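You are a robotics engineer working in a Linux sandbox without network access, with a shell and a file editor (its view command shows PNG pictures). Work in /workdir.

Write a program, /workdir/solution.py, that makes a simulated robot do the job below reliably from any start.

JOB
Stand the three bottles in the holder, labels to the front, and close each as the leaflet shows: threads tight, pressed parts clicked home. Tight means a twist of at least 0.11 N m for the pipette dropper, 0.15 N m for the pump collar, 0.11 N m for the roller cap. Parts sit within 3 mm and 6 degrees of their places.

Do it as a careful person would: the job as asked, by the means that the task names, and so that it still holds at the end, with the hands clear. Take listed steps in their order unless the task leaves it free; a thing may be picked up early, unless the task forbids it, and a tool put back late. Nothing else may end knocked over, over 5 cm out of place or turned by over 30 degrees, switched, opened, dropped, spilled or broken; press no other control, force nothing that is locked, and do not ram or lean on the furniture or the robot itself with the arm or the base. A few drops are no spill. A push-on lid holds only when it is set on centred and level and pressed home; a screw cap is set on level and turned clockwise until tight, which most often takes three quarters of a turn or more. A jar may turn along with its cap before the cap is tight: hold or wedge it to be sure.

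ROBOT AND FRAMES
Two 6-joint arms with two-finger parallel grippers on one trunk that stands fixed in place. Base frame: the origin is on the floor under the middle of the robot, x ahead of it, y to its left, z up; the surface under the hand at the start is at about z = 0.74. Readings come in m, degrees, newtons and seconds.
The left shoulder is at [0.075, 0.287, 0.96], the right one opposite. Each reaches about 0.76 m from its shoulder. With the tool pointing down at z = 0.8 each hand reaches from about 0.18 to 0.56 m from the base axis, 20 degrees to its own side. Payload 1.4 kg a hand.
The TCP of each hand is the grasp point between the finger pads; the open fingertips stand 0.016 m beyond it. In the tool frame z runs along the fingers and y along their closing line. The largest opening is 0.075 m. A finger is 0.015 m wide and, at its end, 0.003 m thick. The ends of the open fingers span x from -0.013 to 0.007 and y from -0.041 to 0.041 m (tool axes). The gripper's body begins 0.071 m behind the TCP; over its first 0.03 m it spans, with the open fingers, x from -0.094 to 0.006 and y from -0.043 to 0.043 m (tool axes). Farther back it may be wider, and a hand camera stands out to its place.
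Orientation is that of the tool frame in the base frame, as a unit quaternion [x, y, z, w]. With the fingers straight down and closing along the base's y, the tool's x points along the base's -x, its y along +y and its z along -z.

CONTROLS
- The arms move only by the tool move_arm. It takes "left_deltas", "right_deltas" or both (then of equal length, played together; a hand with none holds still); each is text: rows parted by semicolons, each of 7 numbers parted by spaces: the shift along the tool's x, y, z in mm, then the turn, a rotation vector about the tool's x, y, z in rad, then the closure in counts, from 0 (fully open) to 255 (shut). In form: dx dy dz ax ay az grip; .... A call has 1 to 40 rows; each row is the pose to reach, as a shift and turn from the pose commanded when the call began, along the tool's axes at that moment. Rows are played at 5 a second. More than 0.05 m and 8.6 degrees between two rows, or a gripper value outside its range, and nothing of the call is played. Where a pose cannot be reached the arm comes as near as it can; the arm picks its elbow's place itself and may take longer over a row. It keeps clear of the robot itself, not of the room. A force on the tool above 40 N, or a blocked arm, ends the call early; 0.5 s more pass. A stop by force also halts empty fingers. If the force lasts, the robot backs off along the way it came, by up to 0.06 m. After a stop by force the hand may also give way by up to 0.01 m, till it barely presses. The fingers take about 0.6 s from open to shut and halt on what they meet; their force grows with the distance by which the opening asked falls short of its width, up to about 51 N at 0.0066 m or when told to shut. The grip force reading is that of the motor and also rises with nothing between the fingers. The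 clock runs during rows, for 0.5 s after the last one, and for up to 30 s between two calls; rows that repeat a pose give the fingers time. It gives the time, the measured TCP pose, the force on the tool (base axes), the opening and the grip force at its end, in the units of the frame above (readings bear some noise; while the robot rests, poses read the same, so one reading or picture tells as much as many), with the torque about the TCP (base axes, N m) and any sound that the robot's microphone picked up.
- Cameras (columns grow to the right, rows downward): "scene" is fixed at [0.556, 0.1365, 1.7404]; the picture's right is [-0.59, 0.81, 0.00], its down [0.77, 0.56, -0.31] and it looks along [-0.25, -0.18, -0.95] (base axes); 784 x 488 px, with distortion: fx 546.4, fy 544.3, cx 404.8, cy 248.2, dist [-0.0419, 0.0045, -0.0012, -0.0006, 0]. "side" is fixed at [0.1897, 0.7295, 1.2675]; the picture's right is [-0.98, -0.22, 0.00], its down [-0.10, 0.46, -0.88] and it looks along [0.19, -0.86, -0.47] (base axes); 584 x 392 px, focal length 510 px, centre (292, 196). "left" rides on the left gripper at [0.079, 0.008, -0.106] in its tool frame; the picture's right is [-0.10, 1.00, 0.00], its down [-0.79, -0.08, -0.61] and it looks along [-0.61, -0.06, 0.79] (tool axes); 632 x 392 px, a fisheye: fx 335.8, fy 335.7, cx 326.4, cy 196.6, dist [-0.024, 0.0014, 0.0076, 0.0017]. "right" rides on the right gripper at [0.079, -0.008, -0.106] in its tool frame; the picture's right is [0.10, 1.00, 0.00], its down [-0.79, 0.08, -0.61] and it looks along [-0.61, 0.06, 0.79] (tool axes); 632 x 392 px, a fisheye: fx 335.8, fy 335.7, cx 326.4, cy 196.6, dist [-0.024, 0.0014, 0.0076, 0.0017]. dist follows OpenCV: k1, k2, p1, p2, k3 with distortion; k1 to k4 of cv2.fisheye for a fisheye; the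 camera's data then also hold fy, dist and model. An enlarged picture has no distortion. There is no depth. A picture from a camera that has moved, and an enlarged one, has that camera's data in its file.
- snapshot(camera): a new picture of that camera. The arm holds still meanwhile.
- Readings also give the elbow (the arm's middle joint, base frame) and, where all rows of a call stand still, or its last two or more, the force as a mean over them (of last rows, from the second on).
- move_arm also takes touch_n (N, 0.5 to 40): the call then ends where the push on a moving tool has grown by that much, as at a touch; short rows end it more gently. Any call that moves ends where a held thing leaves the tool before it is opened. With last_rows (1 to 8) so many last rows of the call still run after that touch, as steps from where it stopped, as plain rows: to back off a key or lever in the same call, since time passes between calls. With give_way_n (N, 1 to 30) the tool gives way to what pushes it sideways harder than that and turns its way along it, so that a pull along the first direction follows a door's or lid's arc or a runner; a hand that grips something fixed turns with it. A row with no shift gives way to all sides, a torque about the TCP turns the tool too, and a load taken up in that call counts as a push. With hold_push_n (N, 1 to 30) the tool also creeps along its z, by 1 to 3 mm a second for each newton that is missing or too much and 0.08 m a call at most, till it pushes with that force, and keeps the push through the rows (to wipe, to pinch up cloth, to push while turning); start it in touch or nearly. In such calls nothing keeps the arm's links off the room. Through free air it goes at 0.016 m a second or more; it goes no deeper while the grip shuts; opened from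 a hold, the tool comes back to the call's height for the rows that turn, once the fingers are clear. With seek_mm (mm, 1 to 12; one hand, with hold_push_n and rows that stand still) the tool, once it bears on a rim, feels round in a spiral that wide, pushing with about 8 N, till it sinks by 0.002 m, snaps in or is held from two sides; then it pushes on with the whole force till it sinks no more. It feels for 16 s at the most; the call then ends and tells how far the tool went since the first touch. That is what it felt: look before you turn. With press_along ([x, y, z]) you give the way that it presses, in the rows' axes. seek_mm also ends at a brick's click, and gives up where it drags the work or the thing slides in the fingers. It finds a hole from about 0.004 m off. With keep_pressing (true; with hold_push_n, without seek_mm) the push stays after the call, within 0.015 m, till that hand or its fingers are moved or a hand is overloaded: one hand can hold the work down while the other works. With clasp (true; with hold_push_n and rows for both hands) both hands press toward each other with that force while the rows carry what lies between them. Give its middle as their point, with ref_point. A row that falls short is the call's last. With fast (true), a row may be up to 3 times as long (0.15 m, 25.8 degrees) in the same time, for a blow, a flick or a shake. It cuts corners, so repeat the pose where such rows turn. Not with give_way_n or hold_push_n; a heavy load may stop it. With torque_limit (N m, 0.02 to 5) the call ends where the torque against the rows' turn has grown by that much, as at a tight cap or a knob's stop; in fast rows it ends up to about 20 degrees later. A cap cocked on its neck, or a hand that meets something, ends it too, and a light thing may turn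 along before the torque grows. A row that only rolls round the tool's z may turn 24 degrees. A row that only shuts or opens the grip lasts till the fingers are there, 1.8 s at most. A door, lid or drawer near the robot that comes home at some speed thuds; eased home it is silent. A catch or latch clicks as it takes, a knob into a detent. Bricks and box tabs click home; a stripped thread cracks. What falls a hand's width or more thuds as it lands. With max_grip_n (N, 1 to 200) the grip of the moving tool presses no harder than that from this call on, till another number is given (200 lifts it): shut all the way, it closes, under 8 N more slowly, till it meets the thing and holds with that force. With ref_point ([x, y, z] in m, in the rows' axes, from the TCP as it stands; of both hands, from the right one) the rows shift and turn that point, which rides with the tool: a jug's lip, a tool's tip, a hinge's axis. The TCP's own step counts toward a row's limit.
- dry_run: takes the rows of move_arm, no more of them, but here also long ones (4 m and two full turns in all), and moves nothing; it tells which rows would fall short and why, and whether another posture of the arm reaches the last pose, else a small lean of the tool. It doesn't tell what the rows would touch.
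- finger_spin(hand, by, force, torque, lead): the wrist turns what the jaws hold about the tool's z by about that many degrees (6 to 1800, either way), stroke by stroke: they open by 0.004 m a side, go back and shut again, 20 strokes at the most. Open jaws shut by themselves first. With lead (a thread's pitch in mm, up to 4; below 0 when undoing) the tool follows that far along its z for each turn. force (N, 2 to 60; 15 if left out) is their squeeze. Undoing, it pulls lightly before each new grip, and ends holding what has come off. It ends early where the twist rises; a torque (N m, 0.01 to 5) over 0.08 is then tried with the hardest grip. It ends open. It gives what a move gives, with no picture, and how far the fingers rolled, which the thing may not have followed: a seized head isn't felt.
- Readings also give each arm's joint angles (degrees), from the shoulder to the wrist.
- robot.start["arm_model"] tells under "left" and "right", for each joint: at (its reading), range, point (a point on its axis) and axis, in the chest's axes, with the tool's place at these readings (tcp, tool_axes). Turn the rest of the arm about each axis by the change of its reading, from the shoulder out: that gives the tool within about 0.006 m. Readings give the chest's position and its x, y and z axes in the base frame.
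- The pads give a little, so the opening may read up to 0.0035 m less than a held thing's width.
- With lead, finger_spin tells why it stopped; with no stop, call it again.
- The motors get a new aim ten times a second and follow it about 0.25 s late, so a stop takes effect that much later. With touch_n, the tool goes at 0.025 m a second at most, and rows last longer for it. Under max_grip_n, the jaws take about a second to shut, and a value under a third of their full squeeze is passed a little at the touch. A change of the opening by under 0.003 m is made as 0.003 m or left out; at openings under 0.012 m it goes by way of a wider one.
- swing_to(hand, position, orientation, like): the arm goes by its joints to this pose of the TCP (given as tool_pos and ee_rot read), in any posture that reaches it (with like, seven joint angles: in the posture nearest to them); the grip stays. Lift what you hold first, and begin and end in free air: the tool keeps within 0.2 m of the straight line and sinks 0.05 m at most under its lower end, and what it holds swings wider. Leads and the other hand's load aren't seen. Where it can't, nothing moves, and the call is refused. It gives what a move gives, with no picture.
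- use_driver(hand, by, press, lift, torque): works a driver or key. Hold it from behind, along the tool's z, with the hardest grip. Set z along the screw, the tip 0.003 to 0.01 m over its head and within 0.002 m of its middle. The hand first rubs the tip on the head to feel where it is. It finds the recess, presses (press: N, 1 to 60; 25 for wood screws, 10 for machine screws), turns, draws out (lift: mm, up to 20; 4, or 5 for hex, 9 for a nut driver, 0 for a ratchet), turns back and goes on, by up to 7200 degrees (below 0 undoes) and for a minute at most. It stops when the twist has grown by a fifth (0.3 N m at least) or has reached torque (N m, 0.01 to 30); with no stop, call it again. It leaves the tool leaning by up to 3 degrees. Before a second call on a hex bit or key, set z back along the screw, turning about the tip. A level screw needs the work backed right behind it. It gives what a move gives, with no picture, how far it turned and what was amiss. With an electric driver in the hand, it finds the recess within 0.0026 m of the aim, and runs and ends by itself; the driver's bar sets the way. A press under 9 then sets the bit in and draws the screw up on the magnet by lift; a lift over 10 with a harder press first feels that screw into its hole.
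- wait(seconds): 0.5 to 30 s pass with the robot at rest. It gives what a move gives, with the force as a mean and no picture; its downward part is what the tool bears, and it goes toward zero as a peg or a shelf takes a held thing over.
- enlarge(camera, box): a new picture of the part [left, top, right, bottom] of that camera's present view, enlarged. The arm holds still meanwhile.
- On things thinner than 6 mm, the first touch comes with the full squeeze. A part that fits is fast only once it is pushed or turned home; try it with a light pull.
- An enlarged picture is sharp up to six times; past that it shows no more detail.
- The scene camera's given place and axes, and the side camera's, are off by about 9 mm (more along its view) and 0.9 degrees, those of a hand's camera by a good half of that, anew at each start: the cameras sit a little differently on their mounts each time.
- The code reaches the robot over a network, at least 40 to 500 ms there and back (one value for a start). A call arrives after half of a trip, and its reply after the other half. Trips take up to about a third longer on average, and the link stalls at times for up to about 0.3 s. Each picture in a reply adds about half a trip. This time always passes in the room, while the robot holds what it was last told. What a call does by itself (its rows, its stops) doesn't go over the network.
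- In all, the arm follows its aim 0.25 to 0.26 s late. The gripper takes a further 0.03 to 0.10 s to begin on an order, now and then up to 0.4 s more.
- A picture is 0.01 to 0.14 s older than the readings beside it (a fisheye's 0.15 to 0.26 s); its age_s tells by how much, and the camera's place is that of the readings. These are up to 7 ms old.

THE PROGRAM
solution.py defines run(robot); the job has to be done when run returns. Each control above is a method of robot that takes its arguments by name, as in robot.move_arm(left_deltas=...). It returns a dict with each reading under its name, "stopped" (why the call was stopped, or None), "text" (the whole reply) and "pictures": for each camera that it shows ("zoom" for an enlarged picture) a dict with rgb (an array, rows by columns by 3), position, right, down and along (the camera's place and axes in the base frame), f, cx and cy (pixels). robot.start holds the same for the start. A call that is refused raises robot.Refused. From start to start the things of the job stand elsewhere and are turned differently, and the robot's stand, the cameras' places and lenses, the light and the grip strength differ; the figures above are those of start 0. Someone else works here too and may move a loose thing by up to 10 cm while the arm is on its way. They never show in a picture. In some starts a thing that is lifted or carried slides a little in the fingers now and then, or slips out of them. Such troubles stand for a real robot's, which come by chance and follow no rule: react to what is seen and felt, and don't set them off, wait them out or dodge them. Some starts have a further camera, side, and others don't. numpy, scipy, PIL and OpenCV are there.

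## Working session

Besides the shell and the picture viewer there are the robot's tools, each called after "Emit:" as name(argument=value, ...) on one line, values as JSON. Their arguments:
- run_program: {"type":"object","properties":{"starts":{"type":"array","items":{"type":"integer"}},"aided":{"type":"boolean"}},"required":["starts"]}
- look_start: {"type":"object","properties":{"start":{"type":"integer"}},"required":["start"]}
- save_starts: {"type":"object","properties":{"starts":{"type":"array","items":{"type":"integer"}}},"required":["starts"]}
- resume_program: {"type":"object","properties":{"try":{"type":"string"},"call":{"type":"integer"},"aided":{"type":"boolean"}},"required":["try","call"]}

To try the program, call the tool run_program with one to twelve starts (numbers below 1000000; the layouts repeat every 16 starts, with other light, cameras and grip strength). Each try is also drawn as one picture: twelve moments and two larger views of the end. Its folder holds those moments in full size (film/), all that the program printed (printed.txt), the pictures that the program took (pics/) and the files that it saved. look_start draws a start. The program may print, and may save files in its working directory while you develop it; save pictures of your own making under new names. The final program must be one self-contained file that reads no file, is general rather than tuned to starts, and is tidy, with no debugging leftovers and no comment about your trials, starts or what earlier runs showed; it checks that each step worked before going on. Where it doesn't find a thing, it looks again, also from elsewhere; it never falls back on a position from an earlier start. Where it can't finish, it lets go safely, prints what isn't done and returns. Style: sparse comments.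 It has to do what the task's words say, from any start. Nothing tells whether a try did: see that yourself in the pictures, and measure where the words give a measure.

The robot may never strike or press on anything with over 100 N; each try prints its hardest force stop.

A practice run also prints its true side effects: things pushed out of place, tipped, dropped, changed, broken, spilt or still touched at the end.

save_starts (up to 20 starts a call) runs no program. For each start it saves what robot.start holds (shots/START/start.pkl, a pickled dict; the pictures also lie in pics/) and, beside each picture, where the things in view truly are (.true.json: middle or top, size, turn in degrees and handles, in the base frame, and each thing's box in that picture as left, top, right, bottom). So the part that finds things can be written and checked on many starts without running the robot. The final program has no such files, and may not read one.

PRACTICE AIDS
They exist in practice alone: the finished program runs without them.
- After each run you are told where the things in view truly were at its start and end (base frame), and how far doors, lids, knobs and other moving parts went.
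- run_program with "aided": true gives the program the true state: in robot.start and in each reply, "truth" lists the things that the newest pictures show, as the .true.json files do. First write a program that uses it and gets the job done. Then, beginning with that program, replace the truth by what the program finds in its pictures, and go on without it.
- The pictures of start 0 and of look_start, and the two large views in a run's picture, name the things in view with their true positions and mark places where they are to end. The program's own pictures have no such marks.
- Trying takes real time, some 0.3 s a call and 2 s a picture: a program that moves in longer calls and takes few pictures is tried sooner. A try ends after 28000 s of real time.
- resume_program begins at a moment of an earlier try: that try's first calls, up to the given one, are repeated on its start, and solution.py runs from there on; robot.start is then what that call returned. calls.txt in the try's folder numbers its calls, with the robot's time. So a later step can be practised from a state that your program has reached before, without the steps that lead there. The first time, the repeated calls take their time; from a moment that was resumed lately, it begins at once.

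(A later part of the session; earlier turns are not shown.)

```bash
cd /workdir && cat src/f_arm.py src/g_plan.py
```

```text
# ---------------------------------------------------------------- the arms

# Half the width of each joint's dead band, and each joint's stiffness in N mm per radian.
FRICTION = np.array([0.35, 1.2, 1.0, 0.8, 0.6, 0.65]) * DEG
STIFFNESS = np.array([80.0, 80.0, 80.0, 10.0, 10.0, 10.0]) * 1000
LEAD = np.array([0.35, 1.45, 0.95, 1.0, 0.7, 0.65]) * DEG
SHOULDER_ONLY = np.eye(6)[1]
WIDEST = 75.0


class Arm:
    """One arm. Its moves are lists of joint angles, as read; the belief says where those truly put the hand."""

    def __init__(self, cell, side, start):
        self.cell, self.side = cell, side
        self.chain = Chain(start["arm_model"][side], np.array(start["chest position"]))
        self.lens = start["pictures"][side]
        self.joints = Joints(cell.belief, self.chain, self.angles(start))
        self.mount = inv(self.chain.fk(self.q)) @ camera_pose(self.lens)
        self.tool = Frame(cell.belief, self.joints, np.eye(4), doubt(0.5, 0.7, 0.3, 0.3))
        self.tool.size = Size(cell.belief, 0.004)
        self.camera = Frame(cell.belief, self.tool, self.mount, doubt(4.5, 6.5, 0.7, 0.7))
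        self.width = start[side + "_width"] * 1000
        self.opening = WIDEST
        self.aim = None
        self.sag = np.array([0, 0.2, 0.2, 0, 0, 0]) * DEG
        self.drift = {False: np.zeros(6), True: np.zeros(6)}
        self.grasp = None
        self.knows_fingers = False

    @property
    def q(self):
        return self.joints.q

    @property
    def held(self):
        return self.grasp and self.grasp.part

    def angles(self, reply):
        """The joint readings, sharpened by the tool's reading."""
        q = self.chain.joints(reply[self.side + "_joint angles"])
        T, J = self.chain.fk(q), self.chain.jacobian(q)
        R = Rotation.from_quat(reply[self.side + "_ee_rot"]).as_matrix()
        off = np.r_[np.array(reply[self.side + "_tool_pos"]) * 1000 - T[:3, 3], rotvec(R @ T[:3, :3].T)]
        JW = J.T / np.repeat([0.07, 0.0008], 3) ** 2
        return q + np.linalg.solve(JW @ J + np.eye(6) / (0.035 * DEG) ** 2, JW @ off)

    def note(self, reply):
        q = self.angles(reply)
        self.joints.moved_to(q, 0.03 * (np.abs(q - self.q).max() > 0.2 * DEG))
        self.width = reply[self.side + "_width"] * 1000
        self.force = np.array(reply[self.side + "_force"], float)
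        self.torque = np.array(reply[self.side + "_wrist_torque"], float)

    def solve(self, T):
        """The joint readings at which the tool is truly at T."""
        q = self.chain.ik(inv(self.joints.origin()) @ T @ inv(self.tool.local))
        return None if q is None else q - self.joints.offsets()

    def reach(self, T):
        q = self.solve(T)
        if q is None or self.chain.room(q) < -6 * DEG:
            raise Failed("the %s arm can't reach" % self.side)
        return q

    def tool_at(self, q):
        return self.joints.origin() @ self.chain.fk(q + self.joints.offsets()) @ self.tool.local

    def take_aim(self):
        """Rows count from the pose last commanded, which is unknown at the start and after a stop."""
        T = self.chain.fk(self.q)
        self.aim = self.q
        with suppress(Failed):
            self.cell.call("swing_to", hand=self.side, position=list(T[:3, 3] / 1000),
                           orientation=list(Rotation.from_matrix(T[:3, :3]).as_quat()))

    def play(self, aims, openings=None, **options):
        """Sends the motors through the aims, a row each, with more rows where a step is too long."""
        if self.aim is None:
            self.take_aim()
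        rows, last = [], self.aim
        for q, opening in zip(aims, openings or [self.opening] * len(aims)):
            step = twist(inv(self.chain.fk(last)) @ self.chain.fk(q))
            n = int(max(norm(step[:3]) / 47, norm(step[3:]) / (8.2 * DEG)) / (3 if options.get("fast") else 1)) + 1
            rows += [(last + (q - last) * (i + 1) / n, opening) for i in range(n)]
            last = q
        for first in range(0, len(rows), 40):
            back, text = inv(self.chain.fk(self.aim)), []
            for q, self.opening in rows[first:first + 40]:
                closure = round(255 * (1 - self.opening / WIDEST))
                text.append("%.3f %.3f %.3f %.6f %.6f %.6f %d" % (*twist(back @ self.chain.fk(q)), closure))
            self.aim = q
            reply = self.cell.call("move_arm", **{self.side + "_deltas": "; ".join(text)}, **options)
            dump('move', (self.side, np.array([r[0] for r in rows[first:first + 40]]), self.q, self.force, self.torque, self.width, options, reply['stopped']))  #D
            if reply["stopped"]:
                self.aim = None
                raise Failed("the %s arm was stopped: %s" % (self.side, reply["stopped"]))

    def led(self, path):
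        """Aims that run ahead of each moving joint by its friction."""
        at, aim, aims = self.q, self.q, []
        for q in path:
            moves = np.abs(q - at) > 0.15 * DEG
            aim = np.where(moves, q + LEAD * np.sign(q - at), aim)
            at = np.where(moves, q, at)
            aims.append(aim - self.sag)
        return aims

    def follow(self, path, **options):
        aims = self.led(path)
        if aims:
            self.play(aims + aims[-1:], **options)

    def settle(self, q, whole):
        """Rocks the wrist, or the whole arm, about q less and less, so that the joints stop amid their dead bands."""
        rocking = FRICTION * [0, whole, -whole, -1, 1, 0]
        sizes = np.linspace(3.8, 1.3, 20) if whole else np.linspace(3.0, 1.05, 14)
        middle = q - self.sag - self.drift[whole]
        self.play([middle + size * (-1) ** i * rocking for i, size in enumerate([*sizes, 0, 0])], fast=True)
        self.joints.moved_to(self.q, 0.4 * (rocking != 0))
        self.drift[whole] += 0.6 * np.clip(self.q - q, -0.7 * DEG, 0.7 * DEG) * (rocking != 0)
        dbg('  settle', whole, (self.q - q) / DEG)  #D

    def nudged(self, point, target, free):
        """Joint angles that bring a point of the tool to the target, or to its height, by some joints only."""
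        q = self.q.copy()
        for _ in range(4):
            at = apply(self.tool_at(q), point)
            J = np.array([apply(self.tool_at(q + 1e-4 * np.eye(6)[j]), point) - at for j in free]).T / 1e-4
            q[free] += np.linalg.lstsq(J[-len(free):], (target - at)[-len(free):], rcond=0.02)[0]
        return q

    def steps(self, a, b, step):
        """Joint angles evenly between two postures."""
        x = twist(inv(self.chain.fk(a)) @ self.chain.fk(b))
        n = int(max(norm(x[:3]) / step, norm(x[3:]) / (7.5 * DEG)) + 0.9)
        return [a + (b - a) * (i + 1) / n for i in range(n)]

    def line(self, T, step=12.0):
        """Joint angles along the straight way to T."""
        A = self.tool.pose()
        x = twist(inv(A) @ T)
        n = int(max(norm(x[:3]) / step, norm(x[3:]) / (6 * DEG))) + 1
        return [self.reach(between(A, T, (i + 1) / n)) for i in range(n)]

    def load(self, q, force, torque=(0, 0, 0)):
        """How far the aims have to lie beyond q for the tool to push so."""
        return self.chain.jacobian(q).T @ np.r_[force, 1000 * np.asarray(torque, float)] / STIFFNESS

    def picture(self, point, span):
        """An enlarged picture that is about span wide at the point."""
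        x, y, z = apply(inv(self.camera.pose()), point)
        size = np.array(self.lens["rgb"].shape[1::-1])
        angle = np.arctan2(np.hypot(x, y), z)
        bent = angle * (1 + np.polyval([*self.lens["dist"][::-1], 0], angle ** 2))
        middle = self.lens["f"] * bent * unit([x, y]) + [self.lens["cx"], self.lens["cy"]]
        share = np.clip(2 * self.lens["f"] * np.arctan(span / 2 / norm([x, y, z])) / size[0], 1 / 6, 0.75)
        half = size * share / 2
        middle = np.clip(middle, half, size - half)
        reply = self.cell.call("enlarge", camera=self.side, box=[int(v) for v in (*(middle - half), *(middle + half))])
        q = self.chain.ik(camera_pose(reply["pictures"]["zoom"]) @ inv(self.mount))
        if q is not None and np.abs(q - self.q).max() < 1.5 * DEG:
            self.joints.moved_to(q)
        return as_view(reply["pictures"]["zoom"])
# ---------------------------------------------------------------- planning

SPINS = np.arange(36) * 10 * DEG
LEANS = np.array([-24, -17, -9, 0, 8, 15, 22, 28, 34, 40, 46]) * DEG

# The hand as boxes (x from, x to, y from, y to, z from, z to), with y to either side; a finger's y counts from its pad.
FINGER_BOXES = np.array([[-9, 6, 0, 3.5, 11, TIP], [-14, 6, 0, 4.5, 6, 11], [-23, 6, 0, 6.5, -4, 6],
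                         [-32, 6, 0, 9, -14, -4], [-48, 7, 0, 16, -30, -14], [-70, 8, 0, 26, -55, -30]], float)
BODY_BOXES = np.array([[-100, 12, 0, 62, -135, -52], [-92, 4, 0, 48, -240, -135],
                       [60, 112, 0, 30, -142, -90], [0, 70, 0, 22, -150, -105]], float)
CORNERS = np.array([[x, y, z] for x in (0, 1) for y in (2, 3) for z in (4, 5)])


def hand_boxes(opening):
    return np.vstack([FINGER_BOXES + np.array([0, 0, 1, 1, 0, 0]) * opening / 2, BODY_BOXES])


def hand_corners(T, opening):
    corners = hand_boxes(opening)[:, CORNERS]
    return apply(T, np.concatenate([corners, corners * [1, -1, 1]], 1))


class Room:
    """What a hand has to keep clear of: the things, the table, and the leaflet that leans back behind the things."""

    def __init__(self, things, without=()):
        resting = [t for t in things if t.known and not isinstance(t.parent.parent, Joints)]
        self.points = np.vstack([t.points() for t in resting if t not in without] + [np.zeros((1, 3))])
        self.backs = np.array([[*t.centre()[:2], apply(t.pose(), t.hull)[:, 0].max()] for t in resting] + [[0, 0, 0]])
        self.least_back = min([back for t, back in zip(resting, self.backs[:, 2]) if t.name in FIXTURES] + [700])

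    def leaflet_gap(self, P):
        near = np.linalg.norm(self.backs[:, :2] - P[0, :2], axis=1) < 150
        foot = self.backs[near, 2].max(initial=self.least_back) + 25
        return (foot + 0.36 * (P[:, 2] - TABLE) - P[:, 0]).min()

    def clearance(self, T, opening):
        """The least gap round the hand, and the height of its body over the table."""
        boxes, corners = hand_boxes(opening), hand_corners(T, opening)
        P = apply(inv(T), self.points[self.points[:, 2] > corners[..., 2].min() - 9])
        P[:, 1] = np.abs(P[:, 1])
        P = P[(P[:, 1] < 72) & (np.abs(P[:, 0] - 6) < 116) & (P[:, 2] < 26), None]
        outside = np.maximum(boxes[:, ::2] - P, P - boxes[:, 1::2])
        gaps = np.linalg.norm(np.maximum(outside, 0), axis=2) + np.minimum(outside.max(2), 0)
        tips, body = corners[:4, :, 2].min() - TABLE, corners[4:, :, 2].min() - TABLE
        return min(gaps.min(initial=20), tips + 2, body - 9, self.leaflet_gap(corners.reshape(-1, 3))), body


class Grasp:
    """An arm's hold on a part, with the hand's spin about the upright and its lean."""

    def __init__(self, arm, part, hold, spin, lean):
        self.arm, self.part, self.hold, self.spin, self.lean = arm, part, hold, spin, lean

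    def tool(self, turn=0.0):
        return self.hold.tool(self.part.pose(), self.spin + turn, self.lean)

    def pad(self):
        return self.hold.pad(self.part.pose())


def strain(arm, T):
    """What it costs the arm to take a pose; without end if it can't."""
    q = arm.solve(T)
    room = -1 if q is None else arm.chain.room(q) / DEG
    return np.inf if room < 3 else 0.1 * max(0, 13 - room) + 0.25 * q[5] ** 2 + 0.3 * q[4] ** 2


def posture_cost(arm, room, T, opening, lift):
    cost = strain(arm, T)
    if np.isfinite(cost):
        cost = max(cost, strain(arm, raised(T, lift)))
    if np.isfinite(cost):
        gap, body = room.clearance(T, opening)
        cost += np.inf if gap < -3 else 0.06 * max(0, 9 - gap) ** 2 + 8 * max(0, 1.5 - gap)
        cost += 0.0008 * max(0, 60 - body) ** 2
    return cost


def lean_cost(lean):
    return ((lean - 12 * DEG) / (17 * DEG)) ** 2


def spin_costs(arm, room, T, hold, lean, lift, spins=SPINS):
    return np.array([posture_cost(arm, room, hold.tool(T, spin, lean), hold.opening, lift) for spin in spins])


def seating_costs(arm, room, seat, hold, in_hand, turns):
    """What it costs to bring a part to its seat at each turn about its axis, and at what height it is let go.
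    Held from the side, it may go in part way only."""
    highest = max(seat.rest, seat.entry - np.clip(0.6 * seat.entry, 4, 26))
    rises = np.linspace(seat.rest, highest, 2 + int((highest - seat.rest) / 15)) if hold.side else np.zeros(1)
    costs = np.array([[posture_cost(arm, room, seat.pose(rise, turn) @ inv(in_hand), hold.opening, seat.clear + 22 - rise)
                       + 0.08 * rise for turn in turns] for rise in rises])
    return costs.min(0), rises[costs.argmin(0)]


def seat_turns(seat, hold):
    return SPINS if not seat.keyed else SPINS[::9] if hold.side else SPINS[:1]


def lift_for(part):
    return 14 + (max(0, part.parent.top() - part.bottom()) if isinstance(part.parent, Thing) else 0)


def rested(part, hold, spot, turn=0.0):
    """The part's pose when it is put down level, the way up that it is held, with its hold over the spot."""
    T = part.pose()
    R = rot_z(bearing(T[:3, 2])) @ rot([0, np.pi / 2, 0]) if hold.side else rot_z(bearing(T[:3, 0]))
    if hold.side:
        R = R @ rot_z(bearing((R.T @ T[:3, :3])[:, 0]))
    T = pose(R=rot_z(turn) @ R)
    return shifted(T, spot - [*hold.pad(T)[:2], apply(T, part.hull)[:, 2].min()])


def free_turns(room, part, hold, spot):
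    others = cKDTree(room.points)
    return np.array([others.query(apply(rested(part, hold, spot, a), part.skin[::5]))[0].min() > 9 for a in SPINS])


def plan_carry(cell, part, without=(), aside=False):
    """The cost, the grasp to take a part with, and where to put it down if it doesn't go straight to its seat."""
    room, seat, T, lift = cell.room(part, *without), cell.seats[part.name], part.pose(), lift_for(part)
    ways = [(arm, hold, lean) for arm in cell.arms for hold in part.holds() for lean in LEANS if hold.side or lean > -0.2]
    here, there = np.full((2, len(ways), len(SPINS)), np.inf)
    for i, (arm, hold, lean) in enumerate(ways):
        usable = [0, 18] if hold.side else slice(None)
        extra = (hold.cost + lean_cost(lean) * (0.3 if hold.side else 1)) / 2
        here[i, usable] = spin_costs(arm, room, T, hold, lean, lift, SPINS[usable]) + extra
        for s in usable if hold.side else [0]:
            in_hand = inv(hold.tool(T, SPINS[s], lean)) @ T
            if hold.side:
                there[i, s] = seating_costs(arm, room, seat, hold, in_hand, seat_turns(seat, hold))[0].min() + extra
            else:
                costs = seating_costs(arm, room, seat, hold, in_hand, SPINS)[0] + extra
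                there[i] = costs if seat.keyed else costs.min()
    direct = here + there + (np.inf if aside else 0)
    best = direct.min(), direct.argmin(), None
    dbg('PLAN direct', part.name, best[0], 'here', here.min(), 'there', there.min())  #D
    relay = best[0] > 4 + here.min() + there.min() and (part.name != "pump" or not stands(T))
    for spot in cell.spots(part, not aside) if relay else ():
        free = {hold: free_turns(room, part, hold, spot) for hold in part.holds()}
        middle = np.full(here.shape, np.inf)
        for i, (arm, hold, lean) in enumerate(ways):
            if free[hold].any() and np.isfinite(min(here[i].min(), there[i].min())):
                middle[i] = spin_costs(arm, room, rested(part, hold, spot), hold, lean, 14) + lean_cost(lean) / 2
        allowed = np.array([np.where(free[hold], 0, np.inf) for _, hold, _ in ways])
        for k in range(len(SPINS)):
            first, second = (ends + np.roll(middle, -k, 1) for ends in (here + allowed[:, k, None], there))
            cost = first.min() + second.min() + 4
            if cost < best[0]:
                best = cost, first.argmin(), (spot, SPINS[k])
    cost, (way, s), via = best[0], divmod(best[1], len(SPINS)), best[2]
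    arm, hold, lean = ways[way]
    dbg('PLAN', part.name, cost, arm.side, 'h', hold.height, 'lean', lean / DEG, 'spin', SPINS[s] / DEG, 'via', via)  #D
    return cost, Grasp(arm, part, hold, SPINS[s], lean), via and rested(part, hold, *via)


def plan_leg(cell, part):
    """The next carry on a part's way to its seat. That may be to set aside a neighbour that is in the way."""
    cost, *leg = plan_carry(cell, part)
    mine = cKDTree(part.points())
    for other in cell.things.values():
        gap = mine.query(other.points())[0].min() if other.loose() and other is not part else np.inf
        leans_on = gap < 3.5 and not stands(other.pose()) and other.centre()[2] > part.centre()[2]
        if leans_on or (gap < 20 and cost > 14 and plan_carry(cell, part, [other])[0] < cost - 10):
            price, *aside = plan_carry(cell, other, aside=True)
            if price < cost + 25 * leans_on:
                return aside
    if not np.isfinite(cost):
        raise Failed("no arm can take the %s to its place" % part.name)
    return leg


def plan_strokes(cell, part, most):
    """A grasp from above, and the sweep that turns the part farthest from there at little strain, up to most."""
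    room, hold, best = cell.room(part), HOLDS[part.name][0], (np.inf,)
    for arm in cell.arms:
        for lean in LEANS[LEANS >= 0]:
            costs = spin_costs(arm, room, part.pose(), hold, lean, 30)
            for n in range(4, 1 + round(most / SPINS[1])) if most else [0]:
                cost = np.max([np.roll(costs, k) for k in range(n + 1)], 0) + lean_cost(lean) + 40 / (n + 1)
                if cost.min() < best[0]:
                    best = cost.min(), Grasp(arm, part, hold, SPINS[cost.argmin()], lean), n * SPINS[1]
    if len(best) == 1:
        raise Failed("no arm can fasten the %s" % part.name)
    dbg('STROKES', part.name, best[0], best[1].arm.side, np.array([best[1].lean, best[1].spin, best[2]]) / DEG)  #D
    return best[1:]
```

```bash
cd /workdir && cat src/h_cell.py src/i_find.py
```

```text
# ---------------------------------------------------------------- the cell

class Cell:
    """The robot and what is known of the things before it."""

    def __init__(self, robot):
        self.robot = robot
        self.belief = Belief()
        self.arms = [Arm(self, side, robot.start) for side in ("left", "right")]
        self.things = {name: Thing(self.belief, name) for name in SHAPES}
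        self.seats = {name: seat_of(self.things, name) for name in HOLDS}
        self.holder = self.things["holder"]
        self.clicked = False

    def call(self, name, **arguments):
        try:
            reply = getattr(self.robot, name)(**arguments)
        except self.robot.Refused as refusal:
            raise Failed("%s was refused: %s" % (name, refusal))
        if reply.get("clock") is not None:
            for arm in self.arms:
                arm.note(reply)
        self.clicked |= any(word in reply["text"] for word in ("snap", "click"))
        return reply

    def known(self):
        return [thing for thing in self.things.values() if thing.known]

    def trays(self):
        return [thing for thing in self.known() if "tray" in thing.name]

    def room(self, *without):
        return Room(self.things.values(), without)

    def in_tray(self, point, margin=0.0):
        return any((np.abs(apply(inv(t.pose()), point)[:2]) < TRAY_HALF - margin).all() for t in self.trays())

    def spots(self, part, own):
        """Roomy places in the trays to put a part down at, those near its seat first."""
        others, seat = cKDTree(self.room(part).points[:, :2]), self.seats[part.name].pose()[:3, 3]
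        spots = [np.r_[part.centre()[:2], part.bottom()]] if own and part.loose() else []
        for tray in self.trays():
            grid = apply(tray.pose(), [[x, y, 0] for x in range(-48, 49, 16) for y in range(-72, 73, 16)])
            worth = np.minimum(others.query(grid[:, :2])[0], 42) - np.linalg.norm(grid - seat, axis=1) / 30
            for _ in range(3):
                spots.append(grid[worth.argmax()])
                worth[np.linalg.norm(grid - spots[-1], axis=1) < 45] = -np.inf
        return spots

    # Seeing

    def blockers(self, arm, but=None):
        back = inv(arm.camera.pose())
        things = [(t.solid, back @ t.pose()) for t in self.known() if t is not but]
        return things + [(Fingers(arm.width, 0.6), inv(arm.camera.local))]

    def sight(self, view, arm, thing, slip=0.0):
        return Sighting(view, arm.camera, thing, thing.solid, self.blockers(arm, thing), slip)

    def slip(self, arm, thing):
        """How a thing may have moved unseen."""
        if thing is arm.held:
            in_hand = np.diag(np.array([4, 0.3, 4, 2 * DEG, 9 * DEG, 2 * DEG]) ** 2)
            return about(thing.local, np.array([0, 0, TIP - 3]), in_hand) + doubt(0, 0, 0, 7)
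        if thing.name in FIXTURES:
            return doubt(4, 0, 0, 2)
        return about(thing.pose(), thing.centre(), doubt(4, 1.5, 5, 8) if thing.loose() else doubt(0.7, 2.5, 2, 1))

    def see(self, view, arm, thing, least=0.45):
        best = self.sight(view, arm, thing)
        if best.support < least + 0.15 or best.surprise > 3.5:
            moved = self.sight(view, arm, thing, self.slip(arm, thing))
            if moved.support > best.support + (0.08 if best.surprise < 3.5 else -0.02):
                best = moved
        if best.support >= least:
            best.learn()
        else: dbg('  NOT SEEN', thing.name, *getattr(best, 'note', ())[2:])  #D
        return best.support >= least

    def look(self, arm, point, span, *things):
        view = arm.picture(point, span)
        return [self.see(view, arm, thing) for thing in things]

    def look_at_fingers(self, arm):
        if not arm.knows_fingers:
            view = arm.picture(apply(arm.tool.pose(), [0, 0, -15]), 200)
            sighting = Sighting(view, arm.camera, arm.tool, Fingers(arm.width))
            arm.knows_fingers = sighting.support > 0.6
            if arm.knows_fingers:
                sighting.learn()

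    # Going about

    def hand_points(self, arm, q):
        T = arm.tool_at(q)
        held = [apply(T @ arm.held.local, arm.held.hull)] if arm.held else []
        return np.vstack([hand_corners(T, arm.opening).reshape(-1, 3), *held])

    def lifted(self, arm, q, level, straight=True):
        """The posture raised until all of the hand is above the level: straight up where the arm reaches."""
        rise = level - self.hand_points(arm, q)[:, 2].min()
        higher = arm.solve(raised(arm.tool_at(q), rise)) if straight and rise > 0 else None
        if higher is not None and arm.chain.room(higher) > 0:
            return higher
        for _ in range(60):
            if self.hand_points(arm, q)[:, 2].min() >= level:
                break
            q = q - DEG * SHOULDER_ONLY
        return q

    def off_leaflet(self, arm, q, room):
        gap = room.leaflet_gap(self.hand_points(arm, q))
        nearer = arm.solve(shifted(arm.tool_at(q), [gap, 0, 0])) if gap < 0 else None
        return q if nearer is None or arm.chain.room(nearer) < 0 else nearer

    def travel(self, arm, goal, opening=None):
        """Goes up, across above all things, and down to the goal."""
        room = self.room()
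        level = max([t.top() for t in self.known() if t is not arm.held] + [TABLE + 87]) + 14
        start, end = self.lifted(arm, arm.q, level), self.lifted(arm, goal, level)
        across = [self.off_leaflet(arm, self.lifted(arm, q, level - 2, False), room) for q in arm.steps(start, end, 34)]
        up, down = arm.steps(arm.q, start, 24), arm.steps(end, goal, 20)
        aims = arm.led(up + across + down + [goal])
        arm.play(aims, [arm.opening] * len(up) + [opening or arm.opening] * (len(aims) - len(up)))

    def park(self, arm):
        q = np.array([np.sign(arm.chain.base[1]) * 32, 0, 8, -98, 0, 0]) * DEG
        if np.abs(arm.q - q).max() > 4 * DEG:
            self.travel(arm, q)

    def make_way(self, arm):
        self.park(self.arms[arm is self.arms[0]])
# ---------------------------------------------------------------- finding

# Colours as ranges of the logarithms of red over green, blue over green, and brightness over white.
PAINTS = {
    "light": ([-0.22, -0.3, -0.6], [0.22, 0.16, 2]),
    "grey": ([-0.2, -0.2, -1.25], [0.2, 0.2, 2]),
    "black": ([-0.3, -0.4, -9], [0.4, 0.3, -0.7]),
    "brown": ([0.35, -9, -9], [9, -0.17, -0.1]),
    "green": ([-9, -9, -9], [0.0, -0.22, 2]),
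    "blue": ([-9, 0.45, -9], [0.1, 9, 2]),
    "sky": ([-9, 0.16, -9], [-0.14, 0.56, 2]),
    "gold": ([0.08, -9, -0.9], [0.42, -0.4, 2]),
}


def patch(x, y, z, half_x, half_y):
    return Box([x - half_x, y - half_y, z], [x + half_x, y + half_y, z]).skin()[::2]


def core(name, low=-99, high=99):
    P = SHAPES[name].skin() * [0.75, 0.75, 1]
    return P[(P[:, 2] >= low) & (P[:, 2] <= high)]


# The colours that tell each thing, with points that show them; the first one leads the search.
COLOURS = {
    "rack": [("sky", patch(0, 0, RACK_TOP, 22, 12))],
    "white tray": [("light", patch(0, 0, 0, 75, 100))],
    "holder": [(paint, patch(k * POCKET_PITCH, 0, 24.5, 4, 4)) for paint, k in (("green", 0), ("brown", -1), ("blue", 1))],
    "brown bottle": [("brown", core("brown bottle", 55))],
    "green bottle": [("green", core("green bottle", 55))],
    "blue bottle": [("blue", core("blue bottle", 55))],
    "dropper": [("gold", core("dropper", 55, 69)), ("black", core("dropper", 78))],
    "cap": [("black", core("cap"))],
    "collar": [("grey", core("collar"))],
    "button": [("black", core("button"))],
    "ball": [("light", core("ball"))],
    "wiper": [("light", core("wiper"))],
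    "pump": [("light", core("pump", 0))],
    "cover": [("grey", core("cover"))],
}
# Things that neither colour nor size tells from other things; they need a closer fit.
PLAIN = ("collar", "button", "ball", "wiper", "pump", "white tray", "grey tray")
TRAY_LOADS = {"white tray": (*BOTTLES, "cap", "cover"),
              "grey tray": ("rack", "dropper", "pump", "collar", "button", "ball", "wiper")}
# Places that the rack offers: its two holes, and its tray on either side.
ON_RACK = {
    "pump": [pose([x, 0, RACK_TOP]) for x in (-36, 36)],
    "dropper": [pose([x, 0, RACK_TOP - 53.2]) for x in (-36, 36)],
    "grey tray": [pose([0, y, 0]) for y in (-72, 72)],
}


def paint_map(view, paint):
    if paint not in view.maps:
        dullest = view.soft.min(2)
        white = np.median(view.soft[dullest >= np.percentile(dullest, 80)], 0)
        x = np.log((view.soft + 4) / (white + 4))
        tones = np.dstack([x[..., 0] - x[..., 1], x[..., 2] - x[..., 1], x.max(2)])
        low, high = PAINTS[paint]
        view.maps[paint] = np.clip(0.5 + np.minimum(tones - low, high - tones).min(2) / 0.16, 0, 1).astype(np.float32)
    return view.maps[paint]


def paint_share(view, paint, points):
    uv = view.project(points)
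    return float(view.sample(paint_map(view, paint), uv).mean())


def colour_fit(view, name, T):
    return np.prod([min(1.0, paint_share(view, paint, apply(T, P)) / 0.55) for paint, P in COLOURS[name]])


def rests(name, upright):
    """The poses in which a thing may rest on the level zero, at every turn that looks different."""
    solid = SHAPES[name]
    hull, radius = solid.hull(), bounds(solid)[1]
    if not upright:
        lying = pose([0, 0, hull[:, 0].max()], rot([0, np.pi / 2, 0]))
        sweep, step = 2 * np.pi, min(20 * DEG, 4.5 / radius)
    else:
        lying = np.eye(4)
        sweep = 0.1 if isinstance(solid, Lathe) else np.pi / 2 if "bottle" in name else 2 * np.pi if name == "holder" else np.pi
        step = min(15 * DEG, 7.0 / radius)
    return [pose(R=rot_z(a)) @ lying for a in np.linspace(0, sweep, int(np.ceil(sweep / step)), endpoint=False)]


def likely_places(view, camera, name, poses, level, most=4):
    """Slides the thing's outline over the parts of the picture that have its colour; the best poses in the room."""
    solid, (paint, points) = SHAPES[name], COLOURS[name][0]
    key, radius, hull = points.mean(0), bounds(solid)[1], solid.hull()
    height = apply(poses[0], key)[2]
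    pixel = (camera[2, 3] - level - height) / view.f * 1.1
    shrink = int(np.clip(round(radius / 45 / pixel), 1, 4))
    view, pixel = view.reduced(shrink), pixel * shrink
    blur = max(3, int(np.ptp(points, axis=0)[:2].min() / pixel))
    fits = cv2.blur(paint_map(view, paint), (blur, blur)) > 0.35
    fits &= cv2.blur(view.edge_maps(1).max(0), (int(2 * radius / pixel),) * 2) > 0.2
    uv = np.argwhere(fits[::2, ::2])[:, ::-1] * 2
    places = view.on_level(camera, uv, level + height)
    near = np.linalg.norm(places - camera[:3, 3], axis=1) < 620
    tiles = (uv[near] // (110 if shrink < 3 else 55)) @ [1, 100]
    back, found = inv(camera), []
    for tile in np.unique(tiles):
        here = places[near][tiles == tile]
        for rest in poses:
            T = shifted(rest, here.mean(0) - apply(rest, key))
            score = view.match(solid, back @ T, (here - here.mean(0)) @ back[:3, :3].T, 1, most=60, whole=True)
            T = shifted(T, here[score.argmax()] - here.mean(0))
            found.append((score.max() * colour_fit(view, name, back @ T), T))
    best = []
    for score, T in sorted(found, key=lambda pair: -pair[0]):
        apart = [np.abs(apply(T, hull) - apply(B, hull)).max() for B in best]
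        if score > 0.2 and len(best) < most and min(apart, default=np.inf) > 4 + radius / 4:
            best.append(T)
    return best


def suppose(cell, arm, thing, T):
    """Takes the thing to be where a picture suggests; T rests on the middle level between table and tray."""
    centre, fixture = apply(T, thing.middle), thing.name in FIXTURES
    level = FIXTURES.get(thing.name, TRAY_FLOOR if cell.in_tray(centre) else TABLE + 1)
    T = raised(T, level - FIXTURES.get(thing.name, TABLE + 2))
    if fixture or (stands(T) and cell.in_tray(centre, 12)):
        cov = doubt(60, 0.2, 0.15, 5) if fixture else doubt(60, 0.4, 1.5, 8)
    else:
        cov = doubt(60, 2, 2, 8) if stands(T) else doubt(60, 5, 9, 7)
    thing.put(cell.belief.room, T, about(T, centre, cov))
    seen, H, _ = cell.belief.relative(arm.camera, thing)
    across = np.linalg.svd(apply(seen, thing.middle)[None])[2][1:]
    H = across @ seen[:3, :3] @ adjoint(pose(-thing.middle))[:3] @ H
    cell.belief.assume(H, np.zeros(2), [1 + thing.radius / 40] * 2)


def place_guess(cell, arm, thing, parent, T):
    if parent is None:
        suppose(cell, arm, thing, T)
    elif parent.name == "rack":
        thing.put(parent, T, doubt(1.2, 0.3, 1 * (thing.name not in FIXTURES), 0.3))
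    else:
        thing.put(parent, T, doubt(0.7, 2.5, 1.5, 2))


def overlaps(cell, thing):
    P = apply(thing.pose(), thing.skin * [0.7, 0.7, 1])
    others = [t for t in cell.known() if t is not thing and t is not thing.parent]
    return any(t.solid.inside(apply(inv(t.pose()), P)).mean() > 0.15 for t in others if thing.parent is cell.belief.room)


def guess_score(cell, arm, view, thing, parent, T):
    """How well the picture bears a guess out: all round the outline, and over enough of it. 0.56 is enough."""
    place_guess(cell, arm, thing, parent, T)
    sighting = None if overlaps(cell, thing) else cell.sight(view, arm, thing)
    if not sighting or not sighting.support:
        return 0.0
    fit, plain = sighting.fit, thing.name in PLAIN and parent is not cell.things["rack"]
    plain |= thing.name != "dropper" and not stands(T)
    whole = len(view.visible_edges(thing.solid, fit.T, [(parent.solid, fit.T @ inv(T))] if parent else (), 4.0, True)[0])
    score = min(fit.support, fit.weakest + (0.2 if plain else 0.3)) * min(1.0, fit.count / max(whole, 1) / 0.65)
    return score + 0.1 * (not plain)


def guesses_for(cell, arm, view, thing, upright):
    name, camera, guesses = thing.name, arm.camera.pose(), []
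    rack, seat = cell.things["rack"], cell.seats.get(name)
    if upright and name in ON_RACK:
        guesses += [(rack, T) for T in ON_RACK[name] if rack.known]
    else:
        level = FIXTURES.get(name, TABLE + 2)
        guesses += [(None, T) for T in likely_places(view, camera, name, rests(name, upright), level)]
    if upright and thing.last_seen is not None and seat and seat.base.known:
        if colour_fit(view, name, inv(camera) @ seat.pose(seat.rest)) > 0.4:
            guesses.append((seat.base, seat.local @ pose([0, 0, seat.rest / 2])))
    return guesses


def search(cell, arm, view, things, upright, least):
    """Looks for things in a wide picture. A part counts as found once a close picture bears it out."""
    guesses = [(guess_score(cell, arm, view, thing, *guess), thing.centre(), thing, *guess)
               for thing in things if not thing.known for guess in guesses_for(cell, arm, view, thing, upright)]
    guesses = sorted((g for g in guesses if g[0] > least - 0.15), key=lambda g: -g[0])
    if guesses: dbg(' guesses', upright, [(g[2].name, round(g[0], 2), np.round(g[1][:2]).tolist()) for g in guesses])  #D
    while guesses:
        _, centre, thing, *_ = guesses[0]
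        rivals = [g[2:] for g in guesses if norm(g[1] - centre) < 14]
        close = view if thing.name in FIXTURES else arm.picture(centre, 1.15 * thing.span)
        scores = [guess_score(cell, arm, close, *rival) for rival in rivals]
        dbg(' rivals', [(g[0].name, round(s, 2)) for g, s in zip(rivals, scores)])  #D
        if max(scores) > least:
            thing, *guess = rivals[int(np.argmax(scores))]
            place_guess(cell, arm, thing, *guess)
            cell.sight(close, arm, thing).learn()
            thing.known = True
            if thing.name in BOTTLES:
                thing.faces = {0, 1, 2, 3}
                read_label(cell, arm, close, thing)
            dbg(' FOUND', thing.name, thing.centre(), thing.pose()[:3, 2], TRUTH(thing.name))  #D
        guesses = [g for g in guesses if norm(g[1] - centre) >= 14 and not g[2].known]


def read_label(cell, arm, view, bottle):
    """Rules out the bottle's faces that show no print; once the label is placed, turns the bottle's axes to it."""
    area = np.array([[x, -17.6, z] for x in np.linspace(-10, 10, 21) for z in np.linspace(36, 52, 17)])
    seen, prints = inv(arm.camera.pose()) @ bottle.pose(), {}
    for face in sorted(bottle.faces):
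        T = seen @ pose(R=rot_z(face * np.pi / 2))
        P = apply(T, area)
        shown = view.shows(view.project(P)) & ~view.hidden(P, cell.blockers(arm, bottle))
        pixels = T[:3, 1] @ unit(P.mean(0)) * view.f / norm(P.mean(0))
        if pixels > 0.6 and shown.mean() > 0.7:
            slope = view.sample(view.slope, view.project(P[shown])).mean() - 1.2 * view.grain
            prints[face] = slope * np.sqrt(pixels) / np.linalg.norm(view.sample(view.soft, view.project(P[shown])).mean(0))
    dbg('  label', bottle.name, {k: round(float(v), 3) for k, v in prints.items()})  #D
    bottle.faces -= {face for face, amount in prints.items() if amount < 0.007}
    if prints and max(prints.values()) > 0.022:
        bottle.faces = {max(prints, key=prints.get)}
    if len(bottle.faces) == 1:
        bottle.rename_axes(rot_z(bottle.faces.pop() * np.pi / 2))
        bottle.faces = {0}
    bottle.faces = bottle.faces or {0, 1, 2, 3}


def lookout(cell, arm, target, turn=0.0, distance=380.0, slant=14 * DEG):
    """Takes the camera to a distance from the target, with the target slanted from the fingers' line."""
    options = []
    for lean in LEANS[3:8]:
        T = tool_pose([0, 0, 0], bearing(target - arm.chain.base) + turn, lean)
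        T = shifted(T, target - apply(T, arm.mount[:3, 3] + distance * np.array([-np.sin(slant), 0, np.cos(slant)])))
        options.append((posture_cost(arm, cell.room(), T, arm.opening, 0) + (lean / (15 * DEG)) ** 2, T))
    cost, T = min(options, key=lambda option: option[0])
    if cost < 20:
        cell.make_way(arm)
        cell.travel(arm, arm.reach(T), WIDEST)
        cell.look_at_fingers(arm)
    return cost < 20


def in_plain_view(cell, arm, view, thing):
    P = apply(inv(arm.camera.pose()), thing.points()[::7])
    return (view.shows(view.project(P), 12) & ~view.hidden(P, cell.blockers(arm, thing))).mean() > 0.85


def look_over(cell, arm, place, turn, wanted, least=0.56):
    """Checks what is known about a place, and looks for the wanted things there."""
    dbg('LOOK', arm.side, place, turn, [t.name for t in wanted if not t.known])  #D
    if not lookout(cell, arm, place, turn):
        return
    view = arm.picture(place, 380)
    for thing in cell.known():
        if thing.name in FIXTURES:
            cell.see(view, arm, thing)
        elif thing.loose() and norm(thing.centre() - place) < 140 and in_plain_view(cell, arm, view, thing):
            if not (cell.see(view, arm, thing, 0.4) or cell.look(arm, thing.centre(), 1.3 * thing.span, thing)[0]):
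                thing.lose()
    wanted = [t for t in cell.things.values() if not t.known and (t in wanted or t.last_seen is not None)]
    parts = [t for t in wanted if t.name not in FIXTURES]
    for thing in wanted:
        if thing.name in FIXTURES:
            search(cell, arm, view, [thing], True, least)
    search(cell, arm, view, [t for t in parts if t.name == "dropper"], False, least)
    search(cell, arm, view, parts, True, least)
    if sum(not t.known for t in parts) <= 3:
        search(cell, arm, view, [t for t in parts if t.name != "dropper"], False, least)


def table_places(near):
    places = [np.array([x, y, TABLE]) for x in (460, 300, 600) for y in range(-500, 501, 250)]
    return sorted(places, key=lambda place: norm(place - near))


def look_at_place(cell, place, turn, wanted, least=0.56):
    look_over(cell, cell.arms[int(place[1] < -20)], place, turn, wanted, least)


def survey(cell):
    """Each arm looks at the holder and then at the tray on its side."""
    for arm in cell.arms:
        cell.park(arm)
        cell.look_at_fingers(arm)
    for arm, (name, load) in zip(cell.arms, TRAY_LOADS.items()):
        tray, parts = cell.things[name], [cell.things[part] for part in load]
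        middle = cell.holder.place() if cell.holder.known else np.array([480, -40, TABLE])
        look_over(cell, arm, middle, 0, [cell.holder])
        place = middle + [-20, np.sign(arm.chain.base[1]) * 260, 0]
        for turn in (0, 0, 0.8, -0.8):
            look_over(cell, arm, place, turn, [tray, *parts])
            seen = [thing.place()[:2] for thing in parts if thing.known]
            if len(seen) == len(parts) and tray.known:
                break
            if tray.known or seen:
                place = np.r_[tray.place()[:2] if tray.known else np.mean(seen, 0), TABLE]


def find(cell, thing):
    """Looks for a thing where it was last seen, from several sides, and then all over the table, less strictly."""
    homes = [t.place() for t in cell.trays() if thing.name in TRAY_LOADS[t.name]]
    near = thing.last_seen if thing.last_seen is not None else (homes + [np.array([460, 0, TABLE])])[0]
    views = [(near, turn, 0.56) for turn in (0, 0.9, -0.9)] + [(place, 0, 0.56) for place in table_places(near)[:5]]
    views += [(near, turn, 0.48) for turn in (0.45, -0.45)] + [(place, 0.4, 0.5) for place in table_places(near)]
    for place, turn, least in views:
        if thing.known:
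            return
        look_at_place(cell, place, turn, [thing], least)
    if not thing.known:
        raise Lost("the %s is nowhere to be seen" % thing.name)


def find_label(cell, bottle):
    for turn in (0, 1.2, -1.2, 0.6, -0.6, 1.9, -1.9):
        for arm in cell.arms[::1 if bottle.place()[1] > -20 else -1]:
            if len(bottle.faces) > 1 and lookout(cell, arm, bottle.centre(), turn, 240, 32 * DEG):
                view = arm.picture(bottle.centre(), 1.2 * bottle.span)
                if not cell.see(view, arm, bottle, 0.4):
                    bottle.lose()
                    raise Failed("the %s isn't where it was" % bottle.name)
                read_label(cell, arm, view, bottle)
                break
    if len(bottle.faces) > 1:
        raise Failed("the label of the %s can't be made out" % bottle.name)
```

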